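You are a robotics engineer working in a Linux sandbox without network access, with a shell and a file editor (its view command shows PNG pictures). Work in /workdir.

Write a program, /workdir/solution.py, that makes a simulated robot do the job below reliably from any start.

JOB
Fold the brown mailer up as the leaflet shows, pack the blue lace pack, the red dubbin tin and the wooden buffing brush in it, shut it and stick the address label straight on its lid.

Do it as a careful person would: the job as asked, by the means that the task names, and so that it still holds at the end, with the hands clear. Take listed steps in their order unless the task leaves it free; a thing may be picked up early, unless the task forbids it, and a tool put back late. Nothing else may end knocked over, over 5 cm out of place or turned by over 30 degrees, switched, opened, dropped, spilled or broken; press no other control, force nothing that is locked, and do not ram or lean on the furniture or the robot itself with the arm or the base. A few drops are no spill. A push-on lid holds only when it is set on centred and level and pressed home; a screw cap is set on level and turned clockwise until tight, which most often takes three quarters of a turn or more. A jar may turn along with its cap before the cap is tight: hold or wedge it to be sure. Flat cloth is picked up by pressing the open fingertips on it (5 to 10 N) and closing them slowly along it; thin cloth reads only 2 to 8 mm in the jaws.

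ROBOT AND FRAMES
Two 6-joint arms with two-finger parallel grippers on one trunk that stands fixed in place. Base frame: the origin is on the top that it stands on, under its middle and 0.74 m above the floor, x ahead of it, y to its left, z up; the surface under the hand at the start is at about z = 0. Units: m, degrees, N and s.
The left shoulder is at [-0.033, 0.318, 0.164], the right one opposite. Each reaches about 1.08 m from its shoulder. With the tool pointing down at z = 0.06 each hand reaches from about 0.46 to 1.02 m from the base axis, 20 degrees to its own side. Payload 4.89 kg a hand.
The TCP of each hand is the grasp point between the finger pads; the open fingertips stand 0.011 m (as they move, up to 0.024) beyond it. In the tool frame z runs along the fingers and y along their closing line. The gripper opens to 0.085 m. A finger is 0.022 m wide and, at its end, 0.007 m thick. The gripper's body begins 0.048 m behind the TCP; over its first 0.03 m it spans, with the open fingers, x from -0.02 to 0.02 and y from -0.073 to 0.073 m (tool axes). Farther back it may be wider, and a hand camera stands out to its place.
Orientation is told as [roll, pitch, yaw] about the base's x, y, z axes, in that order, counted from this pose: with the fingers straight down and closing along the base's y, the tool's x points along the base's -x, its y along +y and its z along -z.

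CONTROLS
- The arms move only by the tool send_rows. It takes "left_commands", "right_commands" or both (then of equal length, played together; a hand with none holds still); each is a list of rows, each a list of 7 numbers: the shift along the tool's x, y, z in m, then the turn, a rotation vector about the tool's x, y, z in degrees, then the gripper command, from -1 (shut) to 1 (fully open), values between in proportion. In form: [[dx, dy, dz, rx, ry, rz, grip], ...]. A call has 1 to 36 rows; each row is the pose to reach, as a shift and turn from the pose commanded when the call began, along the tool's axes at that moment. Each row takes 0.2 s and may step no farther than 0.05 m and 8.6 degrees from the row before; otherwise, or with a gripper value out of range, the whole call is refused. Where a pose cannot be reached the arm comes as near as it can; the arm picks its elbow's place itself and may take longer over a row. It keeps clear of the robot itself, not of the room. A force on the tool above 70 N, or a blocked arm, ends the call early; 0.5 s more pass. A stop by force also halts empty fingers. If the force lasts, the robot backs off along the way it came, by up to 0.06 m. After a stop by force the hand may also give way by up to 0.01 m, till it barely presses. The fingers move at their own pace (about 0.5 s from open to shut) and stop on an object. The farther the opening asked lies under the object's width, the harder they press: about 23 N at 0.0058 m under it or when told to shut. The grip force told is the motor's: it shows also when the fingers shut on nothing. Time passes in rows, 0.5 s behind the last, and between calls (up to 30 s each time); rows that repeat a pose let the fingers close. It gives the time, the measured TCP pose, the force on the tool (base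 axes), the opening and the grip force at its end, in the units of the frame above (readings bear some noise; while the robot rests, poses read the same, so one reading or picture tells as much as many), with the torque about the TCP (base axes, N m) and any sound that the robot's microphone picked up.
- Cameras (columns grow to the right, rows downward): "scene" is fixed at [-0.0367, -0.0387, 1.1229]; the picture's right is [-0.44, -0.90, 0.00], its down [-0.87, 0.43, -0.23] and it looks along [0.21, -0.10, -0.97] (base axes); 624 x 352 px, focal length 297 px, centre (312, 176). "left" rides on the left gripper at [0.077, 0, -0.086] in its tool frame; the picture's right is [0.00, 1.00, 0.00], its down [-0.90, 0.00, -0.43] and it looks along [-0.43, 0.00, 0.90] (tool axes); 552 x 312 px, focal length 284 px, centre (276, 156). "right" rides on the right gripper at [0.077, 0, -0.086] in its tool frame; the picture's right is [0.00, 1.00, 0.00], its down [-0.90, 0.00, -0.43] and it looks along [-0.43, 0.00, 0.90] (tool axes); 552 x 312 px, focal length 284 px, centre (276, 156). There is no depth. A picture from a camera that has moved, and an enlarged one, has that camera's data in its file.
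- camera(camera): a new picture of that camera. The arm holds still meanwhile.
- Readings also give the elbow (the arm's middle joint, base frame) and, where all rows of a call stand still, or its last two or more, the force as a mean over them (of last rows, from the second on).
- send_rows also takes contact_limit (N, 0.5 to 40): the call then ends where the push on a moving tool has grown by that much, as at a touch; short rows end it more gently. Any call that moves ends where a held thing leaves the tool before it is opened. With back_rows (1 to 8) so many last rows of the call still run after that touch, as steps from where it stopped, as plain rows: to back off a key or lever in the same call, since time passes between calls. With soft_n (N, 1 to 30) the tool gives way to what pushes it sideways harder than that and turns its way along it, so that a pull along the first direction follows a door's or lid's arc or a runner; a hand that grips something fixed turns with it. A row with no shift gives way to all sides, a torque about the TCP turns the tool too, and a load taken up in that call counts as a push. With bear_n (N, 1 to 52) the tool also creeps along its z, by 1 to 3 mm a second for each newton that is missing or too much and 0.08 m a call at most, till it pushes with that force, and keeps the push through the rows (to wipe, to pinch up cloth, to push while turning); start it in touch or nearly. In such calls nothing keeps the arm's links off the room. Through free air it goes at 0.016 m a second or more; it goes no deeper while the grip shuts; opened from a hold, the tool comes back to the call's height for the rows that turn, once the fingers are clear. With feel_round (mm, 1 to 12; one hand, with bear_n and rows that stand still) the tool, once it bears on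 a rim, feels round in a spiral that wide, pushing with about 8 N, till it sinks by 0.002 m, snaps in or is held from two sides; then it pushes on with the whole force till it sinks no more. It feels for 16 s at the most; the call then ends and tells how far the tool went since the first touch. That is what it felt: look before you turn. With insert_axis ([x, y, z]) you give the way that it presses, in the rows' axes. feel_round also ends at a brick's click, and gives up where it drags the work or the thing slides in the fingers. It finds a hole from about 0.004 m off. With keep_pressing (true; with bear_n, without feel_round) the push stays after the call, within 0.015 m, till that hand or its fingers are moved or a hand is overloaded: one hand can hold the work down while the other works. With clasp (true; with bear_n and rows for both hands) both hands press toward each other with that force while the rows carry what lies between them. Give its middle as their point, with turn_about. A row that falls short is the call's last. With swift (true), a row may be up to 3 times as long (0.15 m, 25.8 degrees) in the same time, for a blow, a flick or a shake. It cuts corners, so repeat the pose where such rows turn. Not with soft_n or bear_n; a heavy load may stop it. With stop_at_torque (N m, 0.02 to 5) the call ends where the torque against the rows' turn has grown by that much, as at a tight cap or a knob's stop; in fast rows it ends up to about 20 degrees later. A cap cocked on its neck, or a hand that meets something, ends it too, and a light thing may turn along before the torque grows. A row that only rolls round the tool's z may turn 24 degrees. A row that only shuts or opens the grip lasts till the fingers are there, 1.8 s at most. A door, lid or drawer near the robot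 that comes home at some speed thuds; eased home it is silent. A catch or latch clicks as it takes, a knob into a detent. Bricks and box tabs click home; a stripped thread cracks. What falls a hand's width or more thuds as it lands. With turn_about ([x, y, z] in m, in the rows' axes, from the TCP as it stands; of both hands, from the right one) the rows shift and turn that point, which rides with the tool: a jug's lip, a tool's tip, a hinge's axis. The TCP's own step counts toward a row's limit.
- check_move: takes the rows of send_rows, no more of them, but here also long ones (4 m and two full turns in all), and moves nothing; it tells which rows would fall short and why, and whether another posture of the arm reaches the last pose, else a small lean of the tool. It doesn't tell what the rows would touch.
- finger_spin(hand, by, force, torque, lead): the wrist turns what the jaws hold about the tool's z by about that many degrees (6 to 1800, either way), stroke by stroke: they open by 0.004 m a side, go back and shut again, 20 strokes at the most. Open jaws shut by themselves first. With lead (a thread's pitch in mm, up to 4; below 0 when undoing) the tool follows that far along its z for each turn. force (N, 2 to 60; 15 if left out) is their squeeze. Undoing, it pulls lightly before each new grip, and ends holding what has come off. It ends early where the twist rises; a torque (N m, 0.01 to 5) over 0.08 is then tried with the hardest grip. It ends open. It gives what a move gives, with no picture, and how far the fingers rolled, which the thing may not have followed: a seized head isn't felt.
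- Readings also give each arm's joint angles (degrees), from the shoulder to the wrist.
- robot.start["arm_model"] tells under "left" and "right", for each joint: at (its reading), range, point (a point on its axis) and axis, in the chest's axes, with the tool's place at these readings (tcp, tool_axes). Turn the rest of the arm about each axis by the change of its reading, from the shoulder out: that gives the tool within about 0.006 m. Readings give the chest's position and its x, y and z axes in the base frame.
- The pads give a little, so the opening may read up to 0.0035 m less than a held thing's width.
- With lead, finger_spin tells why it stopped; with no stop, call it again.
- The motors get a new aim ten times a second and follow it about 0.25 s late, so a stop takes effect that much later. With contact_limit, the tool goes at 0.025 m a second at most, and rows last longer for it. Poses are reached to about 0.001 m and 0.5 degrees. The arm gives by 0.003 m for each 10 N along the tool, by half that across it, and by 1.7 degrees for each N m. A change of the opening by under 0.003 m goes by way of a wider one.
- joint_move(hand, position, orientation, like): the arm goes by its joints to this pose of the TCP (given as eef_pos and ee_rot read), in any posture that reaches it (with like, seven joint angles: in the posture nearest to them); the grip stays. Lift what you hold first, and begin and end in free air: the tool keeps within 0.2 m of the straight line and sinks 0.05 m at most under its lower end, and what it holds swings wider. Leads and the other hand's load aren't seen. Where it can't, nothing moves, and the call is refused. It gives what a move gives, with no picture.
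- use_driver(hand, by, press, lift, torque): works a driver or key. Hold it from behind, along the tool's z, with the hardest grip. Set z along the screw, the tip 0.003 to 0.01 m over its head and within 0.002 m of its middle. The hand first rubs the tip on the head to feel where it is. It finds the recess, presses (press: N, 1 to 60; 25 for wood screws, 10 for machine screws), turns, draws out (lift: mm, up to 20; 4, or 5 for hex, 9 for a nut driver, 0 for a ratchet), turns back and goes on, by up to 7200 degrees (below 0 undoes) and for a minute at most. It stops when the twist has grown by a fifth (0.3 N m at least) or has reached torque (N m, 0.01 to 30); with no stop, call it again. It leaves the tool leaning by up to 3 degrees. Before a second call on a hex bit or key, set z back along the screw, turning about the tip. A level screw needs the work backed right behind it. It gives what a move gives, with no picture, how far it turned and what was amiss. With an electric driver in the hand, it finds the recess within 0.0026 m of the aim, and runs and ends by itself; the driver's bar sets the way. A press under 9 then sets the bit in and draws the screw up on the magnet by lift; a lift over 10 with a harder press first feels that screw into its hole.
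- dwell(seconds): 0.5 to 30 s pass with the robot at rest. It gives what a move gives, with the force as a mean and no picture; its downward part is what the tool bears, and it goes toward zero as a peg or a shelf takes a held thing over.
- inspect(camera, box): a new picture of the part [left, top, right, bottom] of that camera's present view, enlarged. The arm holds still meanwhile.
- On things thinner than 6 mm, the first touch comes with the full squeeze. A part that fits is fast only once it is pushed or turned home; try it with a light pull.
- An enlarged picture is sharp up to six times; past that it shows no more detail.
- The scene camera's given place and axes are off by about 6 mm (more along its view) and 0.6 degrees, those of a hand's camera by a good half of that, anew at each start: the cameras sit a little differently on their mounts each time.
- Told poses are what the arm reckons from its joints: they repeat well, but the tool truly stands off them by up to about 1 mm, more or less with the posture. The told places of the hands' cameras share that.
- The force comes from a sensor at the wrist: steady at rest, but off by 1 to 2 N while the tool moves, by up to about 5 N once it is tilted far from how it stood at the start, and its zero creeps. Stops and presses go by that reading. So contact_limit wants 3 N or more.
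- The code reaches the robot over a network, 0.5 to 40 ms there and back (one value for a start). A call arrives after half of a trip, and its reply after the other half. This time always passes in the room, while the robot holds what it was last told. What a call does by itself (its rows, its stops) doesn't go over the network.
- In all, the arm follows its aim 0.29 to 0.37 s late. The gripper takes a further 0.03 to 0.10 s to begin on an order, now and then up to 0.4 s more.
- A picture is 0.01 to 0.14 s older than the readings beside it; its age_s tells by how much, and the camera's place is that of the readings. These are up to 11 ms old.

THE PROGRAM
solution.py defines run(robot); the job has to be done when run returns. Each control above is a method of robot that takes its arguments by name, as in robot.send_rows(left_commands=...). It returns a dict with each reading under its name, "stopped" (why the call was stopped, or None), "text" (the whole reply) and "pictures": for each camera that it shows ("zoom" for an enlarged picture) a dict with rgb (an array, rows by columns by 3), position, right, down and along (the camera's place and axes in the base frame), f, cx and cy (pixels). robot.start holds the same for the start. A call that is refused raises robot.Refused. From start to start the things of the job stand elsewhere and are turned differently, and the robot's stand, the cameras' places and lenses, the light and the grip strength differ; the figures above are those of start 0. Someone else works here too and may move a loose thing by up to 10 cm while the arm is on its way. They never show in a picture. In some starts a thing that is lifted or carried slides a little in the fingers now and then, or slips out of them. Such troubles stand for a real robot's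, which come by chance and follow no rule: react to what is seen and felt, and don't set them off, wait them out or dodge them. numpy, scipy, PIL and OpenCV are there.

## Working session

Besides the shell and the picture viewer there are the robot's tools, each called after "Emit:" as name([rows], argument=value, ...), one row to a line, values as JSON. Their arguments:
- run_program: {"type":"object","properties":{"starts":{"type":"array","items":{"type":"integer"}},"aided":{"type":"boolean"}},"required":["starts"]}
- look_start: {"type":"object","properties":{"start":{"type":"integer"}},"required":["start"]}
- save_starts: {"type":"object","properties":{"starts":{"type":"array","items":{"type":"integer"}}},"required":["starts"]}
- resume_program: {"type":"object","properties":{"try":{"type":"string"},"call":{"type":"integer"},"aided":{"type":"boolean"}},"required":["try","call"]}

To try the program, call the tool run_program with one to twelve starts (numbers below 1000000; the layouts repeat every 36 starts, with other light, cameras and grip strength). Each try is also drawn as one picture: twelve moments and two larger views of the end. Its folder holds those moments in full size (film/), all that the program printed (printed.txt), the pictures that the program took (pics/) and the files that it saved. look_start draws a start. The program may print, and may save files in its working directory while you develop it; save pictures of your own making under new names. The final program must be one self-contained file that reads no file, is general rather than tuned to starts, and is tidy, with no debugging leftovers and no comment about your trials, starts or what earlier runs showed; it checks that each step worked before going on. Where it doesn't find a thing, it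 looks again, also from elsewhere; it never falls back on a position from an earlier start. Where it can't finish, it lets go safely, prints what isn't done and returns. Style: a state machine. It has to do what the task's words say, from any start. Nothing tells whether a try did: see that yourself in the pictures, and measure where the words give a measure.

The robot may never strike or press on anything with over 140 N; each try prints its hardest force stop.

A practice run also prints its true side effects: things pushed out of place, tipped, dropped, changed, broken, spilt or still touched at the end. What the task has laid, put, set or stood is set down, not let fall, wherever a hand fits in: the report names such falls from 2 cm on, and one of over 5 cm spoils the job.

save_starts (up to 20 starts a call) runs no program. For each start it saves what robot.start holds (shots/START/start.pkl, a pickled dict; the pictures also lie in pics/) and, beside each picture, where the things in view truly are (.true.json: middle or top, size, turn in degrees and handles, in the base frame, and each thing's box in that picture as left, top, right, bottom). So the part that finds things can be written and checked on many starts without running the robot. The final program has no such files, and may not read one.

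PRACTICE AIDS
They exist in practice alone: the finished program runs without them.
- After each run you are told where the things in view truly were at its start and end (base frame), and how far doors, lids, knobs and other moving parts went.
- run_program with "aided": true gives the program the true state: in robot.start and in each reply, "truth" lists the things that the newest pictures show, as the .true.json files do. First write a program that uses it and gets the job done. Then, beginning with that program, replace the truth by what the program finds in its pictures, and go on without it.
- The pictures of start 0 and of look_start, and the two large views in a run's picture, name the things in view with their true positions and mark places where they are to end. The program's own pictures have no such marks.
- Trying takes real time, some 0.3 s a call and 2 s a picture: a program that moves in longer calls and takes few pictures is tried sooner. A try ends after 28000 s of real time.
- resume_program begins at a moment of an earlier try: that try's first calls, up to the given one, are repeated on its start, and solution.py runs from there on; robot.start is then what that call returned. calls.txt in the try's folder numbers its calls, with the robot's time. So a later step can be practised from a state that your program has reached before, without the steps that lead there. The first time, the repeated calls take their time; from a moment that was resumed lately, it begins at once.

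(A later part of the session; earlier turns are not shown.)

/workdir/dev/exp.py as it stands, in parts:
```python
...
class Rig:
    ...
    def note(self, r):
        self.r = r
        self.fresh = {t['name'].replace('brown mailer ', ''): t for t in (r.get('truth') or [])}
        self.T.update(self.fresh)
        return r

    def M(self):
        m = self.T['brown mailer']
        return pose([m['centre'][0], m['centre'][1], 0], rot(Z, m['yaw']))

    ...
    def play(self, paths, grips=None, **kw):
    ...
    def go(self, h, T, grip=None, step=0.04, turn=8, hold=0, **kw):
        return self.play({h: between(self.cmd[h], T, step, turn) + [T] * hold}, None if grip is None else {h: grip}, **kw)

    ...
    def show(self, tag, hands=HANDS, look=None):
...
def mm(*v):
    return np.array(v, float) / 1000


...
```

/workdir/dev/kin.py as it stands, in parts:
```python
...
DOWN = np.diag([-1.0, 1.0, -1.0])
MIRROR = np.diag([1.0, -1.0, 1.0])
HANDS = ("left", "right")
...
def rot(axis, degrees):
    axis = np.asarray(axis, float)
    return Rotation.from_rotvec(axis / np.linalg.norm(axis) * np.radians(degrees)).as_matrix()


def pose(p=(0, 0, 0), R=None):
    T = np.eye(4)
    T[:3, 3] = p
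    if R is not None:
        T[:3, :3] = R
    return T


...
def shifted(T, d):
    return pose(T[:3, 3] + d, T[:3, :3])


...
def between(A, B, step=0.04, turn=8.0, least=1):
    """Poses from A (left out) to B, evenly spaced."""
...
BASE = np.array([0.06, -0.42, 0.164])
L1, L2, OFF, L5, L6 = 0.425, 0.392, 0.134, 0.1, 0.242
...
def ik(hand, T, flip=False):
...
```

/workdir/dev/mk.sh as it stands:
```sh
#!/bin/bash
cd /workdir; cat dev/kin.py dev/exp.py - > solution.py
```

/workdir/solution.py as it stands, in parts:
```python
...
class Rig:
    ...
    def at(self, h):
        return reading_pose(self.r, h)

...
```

```bash
cd /workdir
dev/mk.sh <<'E'
def run(robot):
    g=Rig(robot); M=g.M(); t0=time.time()
    g.play({'right':[g.cmd['right']]*3},bear_n=15,keep_pressing=True)
    def tip(y,z,tilt=0):
        R=rot(X,tilt)@rot(Z,180)@DOWN
        return M@pose(mm(50,y,z)-R@mm(0,-6.5,24),R)
    def arc(a,r=75,d=0): 
        c,s=np.cos(np.radians(a)),np.sin(np.radians(a))
        return tip(-58.9-r*c-d*s,1.5+r*s-d*c,min(a,45))
    g.go('left',tip(-142,7),grip=-1,hold=3)
    g.go('left',tip(-140,0.3)); g.go('left',tip(-134.3,0.3),step=0.002)
    g.play({'left':[arc(a,75.3-0.05*a,1) for a in range(2,31,2)]}); g.show('lift')
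    for a in (30,60,90,105,120,135):
        g.play({'left':between(g.cmd['left'],arc(30,65,1.5),0.005,3)+[arc(b,65,1.5) for b in range(30,a+1,5)]+[arc(a,65,1.5)]*3}); g.show('fold %d'%a,['left'])
        g.play({'left':[arc(b,65,1.5) for b in np.linspace(a,8,a//7)]+[arc(8,65,1.5)]*2}); g.show('back',['left'])
        if a in (90,135): g.note(robot.dwell(seconds=15)); g.show('wait',[])
E
cat > dev/col.py <<'E'
from kin import *
def frames(hand,q):
    """points of the arm"""
    R1=rot(Z,q[0]); y=R1@Y
    u=R1@rot(Y,q[1])@Z; f=R1@rot(Y,q[1]+q[2])@Z; R4=R1@rot(Y,q[1]+q[2]-q[3]); R6=R4@rot(X,q[4]-90)@DOWN@rot(Z,q[5])
    sh=BASE+0.138*y; el=sh+L1*u-0.131*y; w1=el+L2*f; w2=w1+0.127*y; v=R4@X; w3=w2+0.1*v; a=R6@Z; tcp=w3+L6*a; tx,ty=R6@X,R6@Y
    C={'base':(BASE-0.164*Z,BASE+0.02*Z,0.06),
       'sh':(sh-0.1*y,sh+0.02*y,0.06),'up':(sh,sh+0.4*u,0.05),'el':(el+0.02*y,el+0.14*y,0.055),'fore':(el+0.01*f,el+0.39*f,0.038),
       'w1':(w1-0.02*y,w1+0.12*y,0.04),'w2':(w2-0.01*v,w2+0.11*v,0.04),'w3':(w3-0.02*a,w3+0.06*a,0.04),
       'body':(w3+0.06*a,tcp-0.09*a,0.038),'cam':(tcp+0.081*tx-0.094*a,tcp+0.081*tx-0.0941*a,0.016),'box':(tcp-0.042*tx-0.085*a,tcp-0.042*tx-0.1*a,0.018),
       }
    return C,tcp,R6
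def caps(hand,q,grip):
    C,tcp,R=frames(hand,q); a,ty=R@Z,R@Y
    for s in (1,-1):
        if grip>0: C['kn%d'%s]=(tcp+s*0.058*ty-0.078*a,tcp+s*0.055*ty-0.03*a,0.019); C['fi%d'%s]=(tcp+s*0.049*ty-0.03*a,tcp+s*0.047*ty+0.002*a,0.011)
        else: C['kn%d'%s]=(tcp+s*0.045*ty-0.058*a,tcp+s*0.012*ty-0.018*a,0.019); C['fi%d'%s]=(tcp+s*0.004*ty-0.02*a,tcp+s*0.002*ty+0.015*a,0.011)
    A=np.array([c[0] for c in C.values()]);B=np.array([c[1] for c in C.values()]);r=np.array([c[2] for c in C.values()])
    if hand=='left': A=A@MIRROR;B=B@MIRROR
    return list(C),A,B,r
def segd(A,B,C,D):
    u=(B-A)[:,None];v=(D-C)[None];w=A[:,None]-C[None]
    a=(u*u).sum(-1);b=(u*v).sum(-1);c=(v*v).sum(-1);d=(u*w).sum(-1);e=(v*w).sum(-1)
    s=np.clip((b*e-c*d)/np.maximum(a*c-b*b,1e-14),0,1);t=np.clip((b*s+e)/c,0,1);s=np.clip((b*t-d)/a,0,1)
    return np.linalg.norm(w+s[...,None]*u-t[...,None]*v,axis=-1)
if __name__=='__main__':
    import pickle,re,collections
    D=pickle.load(open('probe.pkl','rb'))
    hit=collections.defaultdict(list);free=collections.defaultdict(lambda:1e9)
    for P,g,t in D:
        m=re.findall(r'(left|right) hand would fall short: [^(]*\(row (\d+): ([^;]*); short by ([\d.]+)',t)
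        k=min([int(x[1]) for x in m])-1 if m else 36
        def dist(i):
            c={h:caps(h,ik(h,P[h][i]),g) for h in HANDS}; N=c['left'][0]; out={}
            d=segd(*c['left'][1:3],*c['right'][1:3])-c['left'][3][:,None]-c['right'][3][None]
            for a in range(len(N)):
                for b in range(len(N)):
                    key=('other',)+tuple(sorted((N[a][:4].rstrip('-1') if N[a][0]!='w' else N[a],N[b][:4].rstrip('-1') if N[b][0]!='w' else N[b]))); out[key]=min(out.get(key,9),d[a,b])
            for h in HANDS:
                _,A,B,r=c[h]; d=segd(A,B,A,B)-r[:,None]-r[None]
                dp=segd(A,B,np.zeros((1,3)),np.array([[0,0,1.]]))[:,0]-r
                for b in range(len(N)):
                    nb=N[b] if N[b][0]=='w' else N[b].rstrip('-1')
                    for a in range(5):
                        if b>=5 and (a<4 or b>=7): key=('body',N[a],nb); out[key]=min(out.get(key,9),d[a,b])
                    key=('body','pole',nb); out[key]=min(out.get(key,9),dp[b]-0.02)
            return out
        for i in range(max(0,k-6),k,1):
            for key,v in dist(i).items(): free[key]=min(free[key],v)
        if m:
            kind='other' if 'other' in [x for x in m if int(x[1])==k+1][0][2] else 'body'
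            o=dist(k); key=min((x for x in o if x[0]==kind),key=o.get); hit[key].append(round(o[key]*1000))
    for key in sorted(free):
        if key in hit or free[key]<0.012: print(*key,'free',round(free[key]*1000),'hit n',len(hit[key]),sorted(hit[key])[::-1][:7])
E
cd dev; python3 col.py
```

```text
body base cam free 24 hit n 2 [35, 19]
body base fi free 24 hit n 2 [36, 18]
body base kn free 26 hit n 1 [31]
body base w1 free 36 hit n 8 [38, 38, 37, 36, 36, 35, 33]
body fore cam free 11 hit n 0 []
body pole body free -42 hit n 3 [-11, -19, -29]
body pole box free -32 hit n 4 [15, 14, -18, -27]
body pole cam free -25 hit n 16 [12, 10, 7, 3, 2, 0, -4]
body pole el free -50 hit n 8 [-7, -11, -19, -29, -36, -42, -43]
body pole fi free -24 hit n 8 [33, 11, 10, 3, -4, -18, -18]
body pole kn free -38 hit n 24 [22, 14, 14, 7, 7, 5, -1]
body pole up free -22 hit n 0 []
body pole w1 free -48 hit n 3 [-52, -57, -57]
body pole w2 free -60 hit n 19 [8, 2, -1, -4, -5, -8, -22]
body pole w3 free -45 hit n 1 [-19]
body sh cam free 17 hit n 7 [20, 19, 17, 17, 16, 14, 13]
body sh fi free 7 hit n 25 [24, 24, 23, 21, 21, 21, 20]
body sh kn free 6 hit n 19 [25, 24, 24, 21, 19, 19, 18]
body sh w2 free 37 hit n 2 [41, 41]
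body up w2 free 36 hit n 6 [39, 38, 37, 34, 33, 33]
other base body free 7 hit n 0 []
other base box free 8 hit n 0 []
other base w2 free -8 hit n 0 []
other base w3 free -2 hit n 0 []
other body body free -75 hit n 2 [-32, -49]
other body box free -52 hit n 8 [-14, -17, -20, -21, -26, -26, -33]
other body cam free -50 hit n 8 [-10, -14, -19, -29, -30, -31, -38]
other body fi free -48 hit n 0 []
other body fore free -37 hit n 0 []
other body kn free -57 hit n 16 [-12, -16, -19, -19, -23, -24, -25]
other body sh free -1 hit n 1 [12]
other body up free -20 hit n 0 []
other body w1 free -72 hit n 0 []
other body w2 free -70 hit n 1 [-15]
other body w3 free -78 hit n 2 [7, 3]
other box box free -26 hit n 1 [-24]
other box cam free -24 hit n 1 [-12]
other box fi free -27 hit n 0 []
other box fore free 8 hit n 0 []
other box kn free -37 hit n 6 [9, -9, -20, -25, -28, -36]
other box sh free 9 hit n 2 [20, -2]
other box up free -3 hit n 0 []
other box w1 free 0 hit n 0 []
other box w2 free -32 hit n 2 [-6, -12]
other box w3 free -50 hit n 2 [-7, -13]
other cam cam free -17 hit n 0 []
other cam fi free -23 hit n 0 []
other cam kn free -31 hit n 3 [-4, -20, -33]
other cam sh free 9 hit n 7 [27, 20, 18, 16, 2, -2, -4]
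other cam up free 15 hit n 4 [22, 20, 14, 7]
other cam w2 free -5 hit n 3 [-2, -5, -6]
other cam w3 free -35 hit n 4 [-1, -4, -8, -9]
other el fore free -7 hit n 0 []
other el w1 free 9 hit n 0 []
other el w2 free 0 hit n 0 []
other fi fi free -22 hit n 0 []
other fi kn free -30 hit n 0 []
other fi sh free -12 hit n 6 [12, 10, 10, 7, 5, -5]
other fi up free 1 hit n 1 [25]
other fi w3 free 11 hit n 0 []
other fore fore free 1 hit n 0 []
other fore up free -86 hit n 0 []
other fore w1 free -45 hit n 0 []
other fore w2 free -74 hit n 0 []
other fore w3 free -67 hit n 0 []
other kn kn free -38 hit n 6 [-5, -18, -20, -20, -27, -30]
other kn sh free -5 hit n 18 [28, 25, 20, 11, 11, 11, 9]
other kn up free -28 hit n 1 [3]
other kn w2 free -1 hit n 1 [-13]
other kn w3 free -42 hit n 1 [-7]
other sh w2 free -1 hit n 1 [5]
other sh w3 free -3 hit n 1 [-4]
other up w1 free -82 hit n 0 []
other up w2 free -26 hit n 1 [11]
other up w3 free -28 hit n 13 [57, 28, 17, 13, 13, 0, -1]
other w1 w1 free -73 hit n 0 []
other w1 w2 free -79 hit n 1 [19]
other w1 w3 free -77 hit n 0 []
other w2 w2 free -78 hit n 16 [2, 0, -1, -2, -3, -5, -7]
other w2 w3 free -80 hit n 38 [3, 2, 0, 0, -2, -2, -2]
other w3 w3 free -78 hit n 11 [1, 1, 1, 0, -1, -1, -1]
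```

Emit:
resume_program(try="010_start28", call=51, aided=true)

```text
start 28: the program ran to its end; ended at 166 s after 19 calls; force stops 0; side effects: kit box is still touched; kit box front is still touched; kit box back is still touched; picture: runs/011_start28/film.png
truly, at the start (base frame, m): brown mailer middle [0.264, -0.175, 0.002], turned 120.0 degrees; brown mailer inside top [0.261, -0.177, 0.003], turned 120.0 degrees; red dubbin tin middle [0.208, -0.655, 0.018], turned -83.0 degrees; wooden buffing brush middle [0.294, -0.627, 0.019], turned -72.0 degrees; address label middle [0.105, 0.16, 0.075], turned -76.0 degrees; mailer leaflet middle [0.561, -0.169, 0.133], turned -89.0 degrees; goods board middle [0.207, -0.651, 0.005], turned -75.0 degrees; brown mailer front wall middle [0.348, -0.126, 0.002], turned to 0.0 degrees (shut 90.0, open 0.0); brown mailer left front ear middle [0.411, -0.236, 0.002], turned to -0.0 degrees (shut 90.0, open 0.0); brown mailer right front ear middle [0.284, -0.018, 0.002], turned to -0.0 degrees (shut 90.0, open 0.0)
truly, at the end (base frame, m): brown mailer middle [0.259, -0.179, 0.002], turned 120.0 degrees; brown mailer inside top [0.255, -0.181, 0.003], turned 120.0 degrees; red dubbin tin middle [0.208, -0.655, 0.018], turned -83.0 degrees; wooden buffing brush middle [0.294, -0.627, 0.019], turned -72.0 degrees; address label middle [0.105, 0.16, 0.075], turned -76.0 degrees; brown mailer back wall middle [0.174, -0.228, 0.002], turned to 0.0 degrees (shut 90.0, open 0.0); brown mailer front wall middle [0.342, -0.13, 0.004], turned to 4.1 degrees (shut 90.0, open 0.0); brown mailer right back ear middle [0.112, -0.118, 0.002], turned to 0.1 degrees (shut 90.0, open 0.0); brown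 mailer right front ear middle [0.278, -0.021, 0.004], turned to -0.0 degrees (shut 90.0, open 0.0); brown mailer right outer wall middle [0.187, -0.056, 0.002], turned to 0.1 degrees (shut 90.0, open 0.0); brown mailer right wall top middle [0.166, -0.02, 0.002], turned to -0.1 degrees (shut 90.0, open 0.0); brown mailer lid middle [0.091, -0.276, 0.002], turned to -0.0 degrees (shut 90.0, open 0.0); brown mailer right lid wing middle [0.031, -0.171, 0.002], turned to 0.0 degrees (shut 90.0, open 0.0); brown mailer right inner wall middle [0.145, 0.016, 0.002], turned to -0.1 degrees (shut 90.0, open 0.0); brown mailer left front ear middle [0.405, -0.239, 0.004], turned to -0.0 degrees (shut 90.0, open 0.0); brown mailer left back ear middle [0.239, -0.336, 0.002], turned to 0.0 degrees (shut 90.0, open 0.0)
truly, parts that move: brown mailer front wall turns from 90 (shut) to 0 (open) degrees: 0 at the start, 0 to 13.8 on the way, 4.1 at the end; brown mailer left front ear turns from 90 (shut) to 0 (open) degrees: -0 at the start, -0 to -0 on the way, -0 at the end; brown mailer right front ear turns from 90 (shut) to 0 (open) degrees: -0 at the start, -0 to -0 on the way, -0 at the end; brown mailer right inner wall turns from 90 (shut) to 0 (open) degrees: 0 at the start, -0.1 to 0 on the way, -0.1 at the end; brown mailer right wall top turns from 90 (shut) to 0 (open) degrees: 0 at the start, -0.1 to 0 on the way, -0.1 at the end; brown mailer right outer wall turns from 90 (shut) to 0 (open) degrees: -0 at the start, -0 to 0.9 on the way, 0.1 at the end; brown mailer left inner wall turns from 90 (shut) to 0 (open) degrees: 0 at the start, 0 to 0 on the way, 0 at the end; brown mailer left outer wall turns from 90 (shut) to 0 (open) degrees: -0 at the start, -0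 to -0 on the way, 0 at the end
lift t=82 | l [  49.6 -146.4   56.8] F[ -0.  -12.5   0.8] g0.0 | r [50.2 59.2 13.9] F[-0.5  5.5 14.2] g85.6 | M [0.263, -0.176, 0.008] y120 t6 bw=6 fw=14 row=1
fold 30 t=84 | l [  49.8 -140.3   50.2] F[-0.2 -0.9  0.6] g0.0 | M [0.258, -0.179, 0.002] y120 t0 fw=5
back t=86 | l [  50.2 -140.1   32. ] F[-0.3 -0.4  0.8] g0.0 | M [0.258, -0.179, 0.002] y120 t0 fw=4
fold 60 t=90 | l [  49.8 -120.8   69.4] F[-0.4 -1.1  0.6] g0.0 | M [0.258, -0.179, 0.002] y120 t0 fw=4
back t=93 | l [  49.5 -140.    32.1] F[-0.2 -0.1  0.9] g0.0 | M [0.258, -0.179, 0.002] y120 t0 fw=4
fold 90 t=98 | l [ 50.1 -88.8  78.4] F[-0.1 -1.1  1. ] g0.0 | M [0.258, -0.179, 0.002] y120 t0 fw=4
back t=102 | l [  49.8 -139.7   32.3] F[-0.3 -0.4  1.1] g0.0 | M [0.258, -0.179, 0.002] y120 t0 fw=4
wait t=117 | M [0.258, -0.179, 0.002] y120 t0 fw=4
fold 105 t=123 | l [ 50.3 -72.2  77.4] F[-0.3 -0.9  0.9] g0.0 | M [0.258, -0.179, 0.002] y120 t0 fw=4
back t=127 | l [  49.7 -140.    32.2] F[ 0.  -0.4  1.3] g0.0 | M [0.258, -0.179, 0.002] y120 t0 fw=4
fold 120 t=134 | l [ 49.8 -56.3  70.9] F[-0.3 -1.2  0.7] g0.0 | M [0.258, -0.179, 0.002] y120 t0 fw=4
back t=138 | l [  49.8 -139.9   32.3] F[-0.2 -0.4  1.2] g0.0 | M [0.258, -0.179, 0.002] y120 t0 fw=4
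fold 135 t=146 | l [ 50.  -42.2  60.6] F[-0.2 -1.4  1.3] g0.0 | M [0.258, -0.179, 0.002] y120 t0 fw=4
back t=150 | l [  50.  -140.    32.2] F[-0.8 -0.6  1. ] g0.0 | M [0.258, -0.179, 0.002] y120 t0 fw=4
wait t=166 | M [0.259, -0.179, 0.002] y120 t0 fw=4
```

```bash
cd /workdir && dev/mk.sh <<'E'
def run(robot):
    g=Rig(robot); M=g.M(); t0=time.time()
    T=M@pose(mm(40,12,16),rot(Z,-90)@DOWN)
    g.go('right',shifted(g.cmd['right'],mm(0,0,10))); g.go('right',T)
    g.play({'right':[g.cmd['right']]*8},bear_n=35,keep_pressing=True)
    def tip(y,z,tilt=0):
        R=rot(X,tilt)@rot(Z,180)@DOWN
        return M@pose(mm(40,y,z)-R@mm(0,-6.5,24),R)
    def arc(a,r=75,d=0): 
        c,s=np.cos(np.radians(a)),np.sin(np.radians(a))
        return tip(-58.9-r*c-d*s,1.5+r*s-d*c,min(1.5*a,50))
    g.go('left',tip(-142,7),grip=-1,hold=3); g.show('zero')
    g.go('left',tip(-140,0.3)); g.go('left',tip(-134.3,0.3),step=0.002)
    for a0 in (0,10,20):
        g.play({'left':[arc(a,75.3-0.03*a,1) for a in range(a0+2,a0+11,2)]+[arc(a0+10,75-0.03*a0,1)]*2}); g.show('lift')
    for a in (45,60,90,105,120,135):
        g.play({'left':between(g.cmd['left'],arc(32,68,1.5),0.005,3)+[arc(b,68,1.5) for b in range(35,a+1,5)]+[arc(a,68,1.5)]*3}); g.show('fold %d'%a,['left'])
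        g.play({'left':[arc(b,68,1.5) for b in np.linspace(a,12,a//5)]+[arc(12,68,1.5)]*2}); g.show('back',['left'])
        if a in (90,135): g.note(robot.dwell(seconds=15)); g.show('wait',[])
E
```

```text
(no output)
```

Emit:
resume_program(try="010_start28", call=51, aided=true)

```text
start 28: the program ran to its end; ended at 180 s after 23 calls; force stops 0; side effects: kit box is still touched; picture: runs/012_start28/film.png
truly, at the start (base frame, m): brown mailer middle [0.264, -0.175, 0.002], turned 120.0 degrees; brown mailer inside top [0.261, -0.177, 0.003], turned 120.0 degrees; red dubbin tin middle [0.208, -0.655, 0.018], turned -83.0 degrees; wooden buffing brush middle [0.294, -0.627, 0.019], turned -72.0 degrees; address label middle [0.105, 0.16, 0.075], turned -76.0 degrees; mailer leaflet middle [0.561, -0.169, 0.133], turned -89.0 degrees; goods board middle [0.207, -0.651, 0.005], turned -75.0 degrees; brown mailer front wall middle [0.348, -0.126, 0.002], turned to 0.0 degrees (shut 90.0, open 0.0); brown mailer left front ear middle [0.411, -0.236, 0.002], turned to -0.0 degrees (shut 90.0, open 0.0); brown mailer right front ear middle [0.284, -0.018, 0.002], turned to -0.0 degrees (shut 90.0, open 0.0)
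truly, at the end (base frame, m): brown mailer middle [0.274, -0.171, 0.002], turned 120.0 degrees; brown mailer inside top [0.271, -0.173, 0.003], turned 120.0 degrees; wooden buffing brush middle [0.294, -0.627, 0.019], turned -72.0 degrees; address label middle [0.105, 0.16, 0.075], turned -76.0 degrees; brown mailer front wall middle [0.359, -0.123, 0.002], turned to 0.0 degrees (shut 90.0, open 0.0); brown mailer back wall middle [0.189, -0.22, 0.002], turned to 0.0 degrees (shut 90.0, open 0.0); brown mailer right front ear middle [0.295, -0.014, 0.002], turned to 0.0 degrees (shut 90.0, open 0.0); brown mailer right outer wall middle [0.204, -0.048, 0.002], turned to 0.0 degrees (shut 90.0, open 0.0); brown mailer right back ear middle [0.128, -0.109, 0.002], turned to 0.0 degrees (shut 90.0, open 0.0); brown mailer right wall top middle [0.183, -0.012, 0.002], turned to -0.0 degrees (shut 90.0, open 0.0); brown mailer left front ear middle [0.42, -0.234, 0.002], turned to -0.0 degrees (shut 90.0, open 0.0); brown mailer lid middle [0.106, -0.267, 0.002], turned to -0.0 degrees (shut 90.0, open 0.0); brown mailer right inner wall middle [0.163, 0.024, 0.002], turned to -0.0 degrees (shut 90.0, open 0.0); brown mailer left outer wall middle [0.345, -0.295, 0.002], turned to 0.0 degrees (shut 90.0, open 0.0); brown mailer right lid wing middle [0.047, -0.162, 0.002], turned to 0.0 degrees (shut 90.0, open 0.0); mailer leaflet middle [0.561, -0.169, 0.133], turned -89.0 degrees
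truly, parts that move: brown mailer front wall turns from 90 (shut) to 0 (open) degrees: 0 at the start, 0 to 0.5 on the way, 0 at the end; brown mailer left front ear turns from 90 (shut) to 0 (open) degrees: -0 at the start, -0 to -0 on the way, -0 at the end; brown mailer right front ear turns from 90 (shut) to 0 (open) degrees: -0 at the start, -0 to -0 on the way, 0 at the end; brown mailer back wall turns from 90 (shut) to 0 (open) degrees: 0 at the start, 0 to 0 on the way, 0 at the end; brown mailer right back ear turns from 90 (shut) to 0 (open) degrees: 0 at the start, 0 to 0 on the way, 0 at the end; brown mailer right outer wall turns from 90 (shut) to 0 (open) degrees: 0.1 at the start, 0 to 0.1 on the way, 0 at the end; brown mailer lid turns from 90 (shut) to 0 (open) degrees: 0 at the start, 0 to 0 on the way, -0 at the end; brown mailer right wall top turns from 90 (shut) to 0 (open) degrees: -0 at the start, -0 to -0 on the way, -0 at the end
zero t=80 | l [  41.3 -138.9   30.4] F[-0.2  0.2  0.2] g0.0 | r [41.7 21.4 12.9] F[-0.1 11.7 32.4] g85.6 | M [0.273, -0.172, 0.002] y120 t0 
lift t=84 | l [  41.3 -136.2   35.4] F[-0.1 -0.3  0.2] g0.0 | r [41.7 21.4 12.9] F[-0.8  9.7 34.9] g85.6 | M [0.273, -0.172, 0.002] y120 t0 
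lift t=86 | l [  41.1 -137.7   43.9] F[-0.2 -0.3  0.4] g0.0 | r [41.6 21.3 12.9] F[-0.7  9.4 35. ] g85.6 | M [0.273, -0.172, 0.002] y120 t0 
lift t=88 | l [  41.4 -135.7   50.5] F[-0.1 -1.1  0.7] g0.0 | r [41.7 21.3 12.9] F[-0.6  9.5 34.9] g85.6 | M [0.273, -0.172, 0.002] y120 t0 
fold 45 t=90 | l [  41.6 -121.5   59.1] F[-0.1 -0.8  0.8] g0.0 | M [0.273, -0.172, 0.002] y120 t0 
back t=93 | l [  40.9 -129.8   35. ] F[-0.3 -0.3  0.2] g0.0 | M [0.273, -0.172, 0.002] y120 t0 
fold 60 t=97 | l [  41.3 -106.7   69.8] F[-0.2 -1.5  0.8] g0.0 | M [0.273, -0.172, 0.002] y120 t0 
back t=101 | l [  41.  -130.    35.6] F[-0.1 -0.3  0.4] g0.0 | M [0.273, -0.172, 0.002] y120 t0 
fold 90 t=106 | l [ 42.1 -72.8  80. ] F[-0.1 -1.   1.1] g0.0 | M [0.274, -0.172, 0.002] y120 t0 
back t=111 | l [  42.1 -129.1   34.6] F[ 0.1 -0.2  1.1] g0.0 | M [0.274, -0.172, 0.002] y120 t0 
wait t=126 | M [0.274, -0.172, 0.002] y120 t0 
fold 105 t=133 | l [ 41.8 -55.3  77.9] F[-0.4 -1.1  1.1] g0.0 | M [0.274, -0.172, 0.002] y120 t0 
back t=138 | l [  42.  -128.9   34.5] F[-0.3 -0.2  0.6] g0.0 | M [0.274, -0.172, 0.002] y120 t0 
fold 120 t=145 | l [ 41.7 -38.3  71.9] F[-0.1 -1.3  1.3] g0.0 | M [0.274, -0.172, 0.002] y120 t0 
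back t=150 | l [  42.2 -128.9   35.3] F[-0.4 -0.8  0.8] g0.0 | M [0.274, -0.172, 0.002] y120 t0 
fold 135 t=158 | l [ 40.7 -30.3  65.3] F[  1.1 -18.1  11.4] g0.0 | M [0.274, -0.172, 0.002] y120 t0 
back t=164 | l [  41.4 -128.1   34.5] F[-0.3 -0.6  0.3] g0.0 | M [0.274, -0.171, 0.002] y120 t0 
wait t=180 | M [0.274, -0.171, 0.002] y120 t0
```

```bash
cd /workdir && python3 - <<'E'
s=open('solution.py').read()
s=s.replace("g.go('right',shifted(g.cmd['right'],mm(0,0,10))); g.go('right',T)","g.go('right',shifted(g.cmd['right'],mm(0,0,25)),hold=2); g.cmd['right']=g.at('right'); g.go('right',T)")
s=s.replace("keep_pressing=True)\n","keep_pressing=True); M=g.M()\n")
s=s.replace("for a in (45,60,90,105,120,135):","for a in (45,60,90,105,120,130):\n        if g.T['front wall']['now']<5: return")
s=s.replace("(90,135)","(90,130)")
open('solution.py','w').write(s)
E
```

```text
(no output)
```

Emit:
resume_program(try="010_start28", call=51, aided=true)

```text
start 28: the program ran to its end; ended at 88 s after 9 calls; force stops 0; side effects: kit box is still touched; picture: runs/013_start28/film.png
truly, at the start (base frame, m): brown mailer middle [0.264, -0.175, 0.002], turned 120.0 degrees; brown mailer inside top [0.261, -0.177, 0.003], turned 120.0 degrees; red dubbin tin middle [0.208, -0.655, 0.018], turned -83.0 degrees; wooden buffing brush middle [0.294, -0.627, 0.019], turned -72.0 degrees; address label middle [0.105, 0.16, 0.075], turned -76.0 degrees; mailer leaflet middle [0.561, -0.169, 0.133], turned -89.0 degrees; goods board middle [0.207, -0.651, 0.005], turned -75.0 degrees; brown mailer front wall middle [0.348, -0.126, 0.002], turned to 0.0 degrees (shut 90.0, open 0.0); brown mailer left front ear middle [0.411, -0.236, 0.002], turned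 to -0.0 degrees (shut 90.0, open 0.0); brown mailer right front ear middle [0.284, -0.018, 0.002], turned to -0.0 degrees (shut 90.0, open 0.0)
truly, at the end (base frame, m): brown mailer middle [0.264, -0.175, 0.002], turned 120.0 degrees; brown mailer inside top [0.261, -0.177, 0.003], turned 120.0 degrees; wooden buffing brush middle [0.294, -0.627, 0.019], turned -72.0 degrees; address label middle [0.105, 0.16, 0.075], turned -76.0 degrees; brown mailer front wall middle [0.348, -0.126, 0.002], turned to 0.0 degrees (shut 90.0, open 0.0); brown mailer back wall middle [0.18, -0.224, 0.002], turned to 0.0 degrees (shut 90.0, open 0.0); brown mailer right outer wall middle [0.193, -0.052, 0.002], turned to 0.0 degrees (shut 90.0, open 0.0); brown mailer right front ear middle [0.284, -0.017, 0.002], turned to 0.0 degrees (shut 90.0, open 0.0); brown mailer right back ear middle [0.118, -0.114, 0.002], turned to 0.0 degrees (shut 90.0, open 0.0); brown mailer right wall top middle [0.172, -0.016, 0.002], turned to -0.0 degrees (shut 90.0, open 0.0); brown mailer left front ear middle [0.411, -0.236, 0.002], turned to 0.0 degrees (shut 90.0, open 0.0); brown mailer left outer wall middle [0.336, -0.298, 0.002], turned to 0.0 degrees (shut 90.0, open 0.0); brown mailer right inner wall middle [0.151, 0.019, 0.002], turned to -0.0 degrees (shut 90.0, open 0.0); brown mailer lid middle [0.097, -0.273, 0.002], turned to -0.0 degrees (shut 90.0, open 0.0); brown mailer right lid wing middle [0.037, -0.168, 0.002], turned to 0.0 degrees (shut 90.0, open 0.0); mailer leaflet middle [0.561, -0.169, 0.133], turned -89.0 degrees
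truly, parts that move: brown mailer front wall turns from 90 (shut) to 0 (open) degrees: 0 at the start, 0 to 8.8 on the way, 0 at the end; brown mailer left front ear turns from 90 (shut) to 0 (open) degrees: -0 at the start, -0 to -0 on the way, 0 at the end; brown mailer right front ear turns from 90 (shut) to 0 (open) degrees: -0 at the start, -0 to -0 on the way, 0 at the end; brown mailer back wall turns from 90 (shut) to 0 (open) degrees: 0 at the start, 0 to 0 on the way, 0 at the end; brown mailer right back ear turns from 90 (shut) to 0 (open) degrees: 0 at the start, 0 to 0 on the way, 0 at the end; brown mailer right outer wall turns from 90 (shut) to 0 (open) degrees: 0.1 at the start, 0 to 0.1 on the way, 0 at the end; brown mailer lid turns from 90 (shut) to 0 (open) degrees: 0 at the start, 0 to 0 on the way, -0 at the end; brown mailer right wall top turns from 90 (shut) to 0 (open) degrees: -0 at the start, -0 to -0 on the way, -0 at the end
zero t=80 | l [  39.5 -147.8   31. ] F[-0.3  1.   0.2] g0.0 | r [40.2 11.9 12.9] F[-0.7 10.9 35.4] g85.6 | M [0.264, -0.175, 0.002] y120 t0 
lift t=84 | l [  39.4 -145.7   34.7] F[-0.2 -5.4 -1.2] g0.0 | r [40.2 11.8 12.9] F[-0.5 10.1 35.1] g85.6 | M [0.264, -0.175, 0.002] y120 t0 fw=9
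lift t=86 | l [  39.7 -146.7   43.9] F[-0.3 -0.5  0.4] g0.0 | r [40.2 11.8 12.9] F[-0.7 10.4 35.3] g85.6 | M [0.264, -0.175, 0.002] y120 t0 
lift t=88 | l [  39.6 -145.4   50.3] F[-0.1 -1.   0.8] g0.0 | r [40.2 11.7 12.9] F[-0.4 10.1 35.4] g85.6 | M [0.264, -0.175, 0.002] y120 t0
```

```bash
cd /workdir && python3 - <<'E'
s=open('solution.py').read()
s=s.replace("min(1.5*a,50))","np.clip(a-30,0,50) if r>70 else np.clip(a,35,50))")
s=s.replace("[arc(a,75.3-0.03*a,1) for a in range(a0+2,a0+11,2)]+[arc(a0+10,75-0.03*a0,1)]*2","[arc(a,74.5-0.02*a,1.2) for a in range(a0+2,a0+11,2)]+[arc(a0+10,74.3-0.02*a0,1.2)]*2")
s=s.replace("tip(-134.3,0.3)","tip(-133.5,0.3)")
s=s.replace("for a0 in (0,10,20):","for a0 in (0,10,20,30):")
s=s.replace("    for a in (45,60","    g.go('left',arc(40,85,1),step=0.002); g.show('off',['left']); g.go('left',arc(10,85,1)); g.go('left',tip(-145,9,35)); g.go('left',arc(8,68,1.5)); g.show('under',['left'])\n    for a in (60")
s=s.replace("between(g.cmd['left'],arc(32,68,1.5),0.005,3)+[arc(b,68,1.5) for b in range(35,a+1,5)]","[arc(b,68,1.5) for b in range(10,a+1,5)]")
open('solution.py','w').write(s)
E
```

```text
(no output)
```

Emit:
resume_program(try="010_start28", call=51, aided=true)

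```text
start 28: the program ran to its end; ended at 96 s after 14 calls; force stops 0; side effects: kit box is still touched; picture: runs/014_start28/film.png
truly, at the start (base frame, m): brown mailer middle [0.264, -0.175, 0.002], turned 120.0 degrees; brown mailer inside top [0.261, -0.177, 0.003], turned 120.0 degrees; red dubbin tin middle [0.208, -0.655, 0.018], turned -83.0 degrees; wooden buffing brush middle [0.294, -0.627, 0.019], turned -72.0 degrees; address label middle [0.105, 0.16, 0.075], turned -76.0 degrees; mailer leaflet middle [0.561, -0.169, 0.133], turned -89.0 degrees; goods board middle [0.207, -0.651, 0.005], turned -75.0 degrees; brown mailer front wall middle [0.348, -0.126, 0.002], turned to 0.0 degrees (shut 90.0, open 0.0); brown mailer left front ear middle [0.411, -0.236, 0.002], turned to -0.0 degrees (shut 90.0, open 0.0); brown mailer right front ear middle [0.284, -0.018, 0.002], turned to -0.0 degrees (shut 90.0, open 0.0)
truly, at the end (base frame, m): brown mailer middle [0.264, -0.175, 0.002], turned 120.0 degrees; brown mailer inside top [0.261, -0.177, 0.003], turned 120.0 degrees; wooden buffing brush middle [0.294, -0.627, 0.019], turned -72.0 degrees; address label middle [0.105, 0.16, 0.075], turned -76.0 degrees; brown mailer front wall middle [0.348, -0.126, 0.002], turned to 0.0 degrees (shut 90.0, open 0.0); brown mailer back wall middle [0.18, -0.224, 0.002], turned to 0.0 degrees (shut 90.0, open 0.0); brown mailer right outer wall middle [0.193, -0.052, 0.002], turned to 0.0 degrees (shut 90.0, open 0.0); brown mailer right front ear middle [0.284, -0.017, 0.002], turned to 0.0 degrees (shut 90.0, open 0.0); brown mailer right back ear middle [0.118, -0.114, 0.002], turned to 0.0 degrees (shut 90.0,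 open 0.0); brown mailer right wall top middle [0.172, -0.016, 0.002], turned to -0.0 degrees (shut 90.0, open 0.0); brown mailer left front ear middle [0.411, -0.236, 0.002], turned to 0.1 degrees (shut 90.0, open 0.0); brown mailer left outer wall middle [0.336, -0.298, 0.002], turned to 0.0 degrees (shut 90.0, open 0.0); brown mailer right inner wall middle [0.151, 0.019, 0.002], turned to -0.0 degrees (shut 90.0, open 0.0); brown mailer lid middle [0.097, -0.273, 0.002], turned to -0.0 degrees (shut 90.0, open 0.0); brown mailer right lid wing middle [0.037, -0.168, 0.002], turned to 0.0 degrees (shut 90.0, open 0.0); mailer leaflet middle [0.561, -0.169, 0.133], turned -89.0 degrees
truly, parts that move: brown mailer front wall turns from 90 (shut) to 0 (open) degrees: 0 at the start, 0 to 9.8 on the way, 0 at the end; brown mailer left front ear turns from 90 (shut) to 0 (open) degrees: -0 at the start, -0 to 0.1 on the way, 0.1 at the end; brown mailer right front ear turns from 90 (shut) to 0 (open) degrees: -0 at the start, -0 to -0 on the way, 0 at the end; brown mailer back wall turns from 90 (shut) to 0 (open) degrees: 0 at the start, 0 to 0 on the way, 0 at the end; brown mailer right back ear turns from 90 (shut) to 0 (open) degrees: 0 at the start, 0 to 0 on the way, 0 at the end; brown mailer right outer wall turns from 90 (shut) to 0 (open) degrees: 0.1 at the start, 0 to 0.1 on the way, 0 at the end; brown mailer lid turns from 90 (shut) to 0 (open) degrees: 0 at the start, 0 to 0 on the way, -0 at the end; brown mailer right wall top turns from 90 (shut) to 0 (open) degrees: -0 at the start, -0 to -0 on the way, -0 at the end
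zero t=80 | l [  39.5 -147.8   31. ] F[-0.3  1.   0.2] g0.0 | r [40.2 11.9 12.9] F[-0.7 10.9 35.4] g85.6 | M [0.264, -0.175, 0.002] y120 t0 
lift t=84 | l [  39.4 -140.2   36.8] F[-0.3 -5.6 -1.1] g0.0 | r [40.2 11.8 12.9] F[-0.7 10.7 35.4] g85.6 | M [0.264, -0.175, 0.002] y120 t0 fw=10
lift t=86 | l [  39.5 -135.4   49.5] F[-0.4 -0.   0. ] g0.0 | r [40.2 11.8 12.9] F[-0.7 10.4 35.4] g85.6 | M [0.264, -0.175, 0.002] y120 t0 
lift t=88 | l [  39.9 -130.1   61. ] F[-0.3 -0.4  0.2] g0.0 | r [40.1 11.7 12.9] F[-0.6 10.  35.2] g85.6 | M [0.264, -0.175, 0.002] y120 t0 
lift t=90 | l [  39.9 -126.4   70.6] F[-0.3 -0.4  0.1] g0.0 | r [40.2 11.7 12.9] F[-0.5  9.6 35.1] g85.6 | M [0.264, -0.175, 0.002] y120 t0 
off t=92 | l [  40.1 -134.7   77.8] F[-0.3 -0.2  0.1] g0.0 | M [0.264, -0.175, 0.002] y120 t0 
under t=96 | l [  39.5 -145.1   25.8] F[-0.5 -1.   0.6] g0.0 | M [0.264, -0.175, 0.002] y120 t0
```

```bash
cd /workdir && dev/mk.sh <<'E'
def run(robot):
    g=Rig(robot); M=g.M(); t0=time.time()
    g.play({'right':[g.cmd['right']]*3},bear_n=35,keep_pressing=True); M=g.M()
    def scoop(name,grip,t0,t1,a1,push,n):
        global tip,arc
        corner=(0,42.5,11) if grip>0 else (0,-6.5,24)
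        def tip(y,z,tilt):
            R=rot(X,tilt)@rot(Z,180)@DOWN
            return M@pose(mm(40,y,z)-R@mm(*corner),R)
        def arc(a,r,tilt,d=1.5): 
            c,s=np.cos(np.radians(a)),np.sin(np.radians(a))
            return tip(-58.9-r*c-d*s,1.5+r*s-d*c,tilt)
        g.go('left',tip(-142,25,t0),grip=grip,hold=2)
        z=0.0+6.5*np.sin(np.radians(t0))
        P=between(g.cmd['left'],tip(-139,z,t0),0.01)+[tip(-139,z,t0)]+between(tip(-139,z,t0),tip(-135.5+push,z,t0),0.002)+[tip(-135.5+push,z,t0)]*2
        P+=[arc(a1*u,76.6-push,t0+(t1-t0)*u,1.5-z) for u in np.linspace(0,1,n+1)[1:]]
        g.play({'left':P}); g.show(name,['left'])
        g.go('left',arc(a1,73,t1),step=0.002); g.show('   in',['left'])
        return g.T['front wall']['now']>3 and abs((np.array(g.r['left_contact_force'])@M[:3,:3])[1])<8
    good=None
    for v in (('A',-1,0,35,7,1.5,6),('B',1,3,35,5,1.0,5),('C',1,3,45,5,2.0,7),('D',1,3,60,8,2.0,9),('E',-1,0,50,9,2.0,8)):
        if scoop(*v): good=v
        g.go('left',arc(v[4],85,v[3]),step=0.004); g.show('   out',[])
    if not good: return
    scoop(*good)
    for a in (30,60,90,105,120,130):
        g.play({'left':between(g.cmd['left'],arc(10,68,45),0.003)+[arc(b,68,45) for b in range(15,a+1,5)]+[arc(a,68,45)]*3}); g.show('fold %d'%a,['left'])
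        g.play({'left':[arc(b,68,45) for b in np.linspace(a,8,a//6)]+[arc(8,68,45)]*2}); g.show('back',['left'])
        if a in (90,130): g.note(robot.dwell(seconds=15)); g.show('wait',[])
E
```

```text
(no output)
```

Emit:
resume_program(try="014_start28", call=55, aided=true)

```text
start 28: the program ran to its end; ended at 211 s after 38 calls; force stops 0; side effects: kit box is still touched; picture: runs/015_start28/film.png
truly, at the start (base frame, m): brown mailer middle [0.264, -0.175, 0.002], turned 120.0 degrees; brown mailer inside top [0.261, -0.177, 0.003], turned 120.0 degrees; red dubbin tin middle [0.208, -0.655, 0.018], turned -83.0 degrees; wooden buffing brush middle [0.294, -0.627, 0.019], turned -72.0 degrees; address label middle [0.105, 0.16, 0.075], turned -76.0 degrees; mailer leaflet middle [0.561, -0.169, 0.133], turned -89.0 degrees; goods board middle [0.207, -0.651, 0.005], turned -75.0 degrees; brown mailer front wall middle [0.348, -0.126, 0.002], turned to 0.0 degrees (shut 90.0, open 0.0); brown mailer left front ear middle [0.411, -0.236, 0.002], turned to -0.0 degrees (shut 90.0, open 0.0); brown mailer right front ear middle [0.284, -0.018, 0.002], turned to -0.0 degrees (shut 90.0, open 0.0)
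truly, at the end (base frame, m): brown mailer middle [0.265, -0.175, 0.002], turned 120.0 degrees; brown mailer inside top [0.261, -0.177, 0.003], turned 120.0 degrees; wooden buffing brush middle [0.294, -0.627, 0.019], turned -72.0 degrees; address label middle [0.105, 0.16, 0.075], turned -76.0 degrees; brown mailer front wall middle [0.328, -0.138, 0.037], turned to 67.5 degrees (shut 90.0, open 0.0); brown mailer back wall middle [0.18, -0.224, 0.002], turned to 0.0 degrees (shut 90.0, open 0.0); brown mailer right outer wall middle [0.193, -0.052, 0.002], turned to 0.1 degrees (shut 90.0, open 0.0); brown mailer right front ear middle [0.265, -0.029, 0.036], turned to -0.0 degrees (shut 90.0, open 0.0); brown mailer right back ear middle [0.118, -0.114, 0.002], turned to 0.0 degrees (shut 90.0, open 0.0); brown mailer right wall top middle [0.172, -0.016, 0.002], turned to -0.0 degrees (shut 90.0, open 0.0); brown mailer left front ear middle [0.392, -0.247, 0.036], turned to -0.0 degrees (shut 90.0, open 0.0); brown mailer left outer wall middle [0.336, -0.298, 0.002], turned to 0.0 degrees (shut 90.0, open 0.0); brown mailer right inner wall middle [0.152, 0.02, 0.002], turned to -0.0 degrees (shut 90.0, open 0.0); brown mailer lid middle [0.097, -0.272, 0.002], turned to -0.0 degrees (shut 90.0, open 0.0); brown mailer right lid wing middle [0.037, -0.167, 0.002], turned to 0.0 degrees (shut 90.0, open 0.0); mailer leaflet middle [0.581, -0.164, 0.133], turned -95.0 degrees
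truly, parts that move: brown mailer front wall turns from 90 (shut) to 0 (open) degrees: 0 at the start, 0 to 124.2 on the way, 67.5 at the end; brown mailer left front ear turns from 90 (shut) to 0 (open) degrees: -0 at the start, -0 to -0 on the way, -0 at the end; brown mailer right front ear turns from 90 (shut) to 0 (open) degrees: -0 at the start, -0 to -0 on the way, -0 at the end; brown mailer back wall turns from 90 (shut) to 0 (open) degrees: 0 at the start, 0 to 0 on the way, 0 at the end; brown mailer right back ear turns from 90 (shut) to 0 (open) degrees: 0 at the start, 0 to 0 on the way, 0 at the end; brown mailer right outer wall turns from 90 (shut) to 0 (open) degrees: 0.1 at the start, 0 to 0.1 on the way, 0.1 at the end; brown mailer lid turns from 90 (shut) to 0 (open) degrees: 0 at the start, 0 to 0 on the way, -0 at the end; brown mailer right wall top turns from 90 (shut) to 0 (open) degrees: -0 at the start, -0 to -0 on the way, -0 at the end
.1 | M [0.264, -0.175, 0.002] y120 t0 fw=1
   in t=95 | l [  39.9 -103.6   39.5] F[-0.3 -1.   0.5] g85.1 | M [0.264, -0.175, 0.002] y120 t0 
   out t=96 | M [0.264, -0.175, 0.002] y120 t0 
C t=102 | l [  39.8 -112.1   45.2] F[ 0.2 -2.5 -0.7] g85.1 | M [0.264, -0.175, 0.002] y120 t0 fw=4
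   in t=102 | l [  39.9 -111.9   44.5] F[-0.1 -6.2 -0.2] g85.1 | M [0.264, -0.175, 0.002] y120 t0 fw=4
   out t=104 | M [0.264, -0.175, 0.002] y120 t0 fw=1
D t=110 | l [  39.5 -122.7   53.3] F[ 0.9 -3.9 -0.2] g85.1 | M [0.264, -0.175, 0.002] y120 t0 fw=6
   in t=111 | l [  39.5 -122.6   52.8] F[ 1.4 -7.4  0.7] g85.1 | M [0.264, -0.175, 0.002] y120 t0 fw=6
   out t=112 | M [0.264, -0.175, 0.002] y120 t0 
E t=119 | l [  40.2 -155.9   22.1] F[ 0.2 -3.5  0.1] g0.0 | M [0.265, -0.175, 0.002] y120 t0 fw=6
   in t=120 | l [  40.3 -155.5   22.5] F[ 0.1 -7.3  1. ] g0.0 | M [0.265, -0.175, 0.002] y120 t0 fw=6
   out t=121 | M [0.265, -0.175, 0.002] y120 t0 
E t=127 | l [  40.3 -155.8   22.2] F[ 0.6 -3.6 -0.2] g0.0 | M [0.265, -0.175, 0.002] y120 t0 fw=6
   in t=128 | l [  40.3 -155.4   22.5] F[-0.1 -7.7  1. ] g0.0 | M [0.265, -0.175, 0.002] y120 t0 fw=6
fold 30 t=131 | l [  40.4 -145.7   49. ] F[  0.  -17.    5.3] g0.0 | M [0.265, -0.175, 0.002] y120 t0 fw=26
back t=133 | l [  40.5 -153.5   23.9] F[  0.4 -17.1   4.1] g0.0 | M [0.265, -0.175, 0.002] y120 t0 fw=6
fold 60 t=136 | l [  39.7 -121.8   77.7] F[  1.2 -15.   15.3] g0.0 | M [0.264, -0.175, 0.002] y120 t0 fw=56
back t=139 | l [  39.6 -153.9   24.6] F[  1.3 -16.3   5.2] g0.0 | M [0.264, -0.175, 0.002] y120 t0 fw=8
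fold 90 t=144 | l [ 39.7 -83.2  83.5] F[ 0.4 -4.6  5.2] g0.0 | M [0.264, -0.175, 0.002] y120 t0 fw=88
back t=148 | l [  40.1 -154.2   24.8] F[  1.5 -17.6   6.3] g0.0 | M [0.264, -0.175, 0.002] y120 t0 fw=15
wait t=163 | M [0.264, -0.175, 0.002] y120 t0 fw=14
fold 105 t=169 | l [ 40.1 -65.7  81. ] F[-0.4 -3.2  3.5] g0.0 | M [0.264, -0.175, 0.002] y120 t0 fw=103
back t=173 | l [  39.8 -148.3   22.3] F[ 0.3 -1.   1.3] g0.0 | M [0.264, -0.175, 0.002] y120 t0 fw=52
fold 120 t=179 | l [ 39.9 -48.5  74.2] F[-0.2 -3.1  2.8] g0.0 | M [0.264, -0.175, 0.002] y120 t0 fw=119
back t=184 | l [  39.7 -148.1   21.5] F[-0.1 -0.9  1.1] g0.0 | M [0.264, -0.175, 0.002] y120 t0 fw=61
fold 130 t=190 | l [ 39.8 -42.4  70.9] F[  0.9 -15.1   9.5] g0.0 | M [0.265, -0.175, 0.002] y120 t0 fw=124
back t=195 | l [  40.3 -147.2   21.8] F[-0.2 -0.7  1.2] g0.0 | M [0.265, -0.175, 0.002] y120 t0 fw=68
wait t=211 | M [0.265, -0.175, 0.002] y120 t0 fw=68
```

```bash
cd /workdir && head -5 runs/015_start28/printed.txt; tail -1 runs/015_start28/calls.txt; dev/mk.sh <<'E'
def run(robot):
    g=Rig(robot); M=g.M(); t0=time.time()
    g.go('right',shifted(g.cmd['right'],mm(0,0,35)),hold=2); g.cmd['right']=g.at('right')
    g.go('right',M@pose(mm(70,95,16),rot(Z,-90)@DOWN))
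    g.play({'right':[g.cmd['right']]*6},bear_n=20,keep_pressing=True); M=g.M()
    def tip(y,z,tilt):
        R=rot(X,tilt)@rot(Z,180)@DOWN
        return M@pose(mm(40,y,z)-R@mm(0,-6.5,24),R)
    def arc(a,r,tilt,d=1.5): 
        c,s=np.cos(np.radians(a)),np.sin(np.radians(a))
        return tip(-58.9-r*c-d*s,1.5+r*s-d*c,tilt)
    g.go('left',arc(50,62,30))
    for a in (135,145,155,165,175):
        g.play({'left':[arc(b,62,30) for b in range(55,a+1,5)]+[arc(a,62,30)]*3}); g.show('fold %d'%a,['left'])
        g.play({'left':[arc(b,62,30) for b in np.linspace(a,50,a//8)]+[arc(50,62,30)]*2}); g.show('back',['left'])
        if a in (155,175): g.note(robot.dwell(seconds=20)); g.show('wait',[])
E
```

```text
A t=86 | l [  39.7 -153.4   25.5] F[-0.6 -0.2  0.5] g0.0 | M [0.264, -0.175, 0.002] y120 t0 fw=1
   in t=87 | l [  40.1 -151.    24.1] F[-0.4 -0.9  0.9] g0.0 | M [0.264, -0.175, 0.002] y120 t0 fw=1
   out t=88 | M [0.264, -0.175, 0.002] y120 t0 fw=1
B t=94 | l [  39.8 -105.8   41.1] F[-0.5 -0.5  0.4] g85.1 | M [0.264, -0.175, 0.002] y120 t0 fw=1
   in t=95 | l [  39.9 -103.6   39.5] F[-0.3 -1.   0.5] g85.1 | M [0.264, -0.175, 0.002] y120 t0 
93 210.9 s dwell
```

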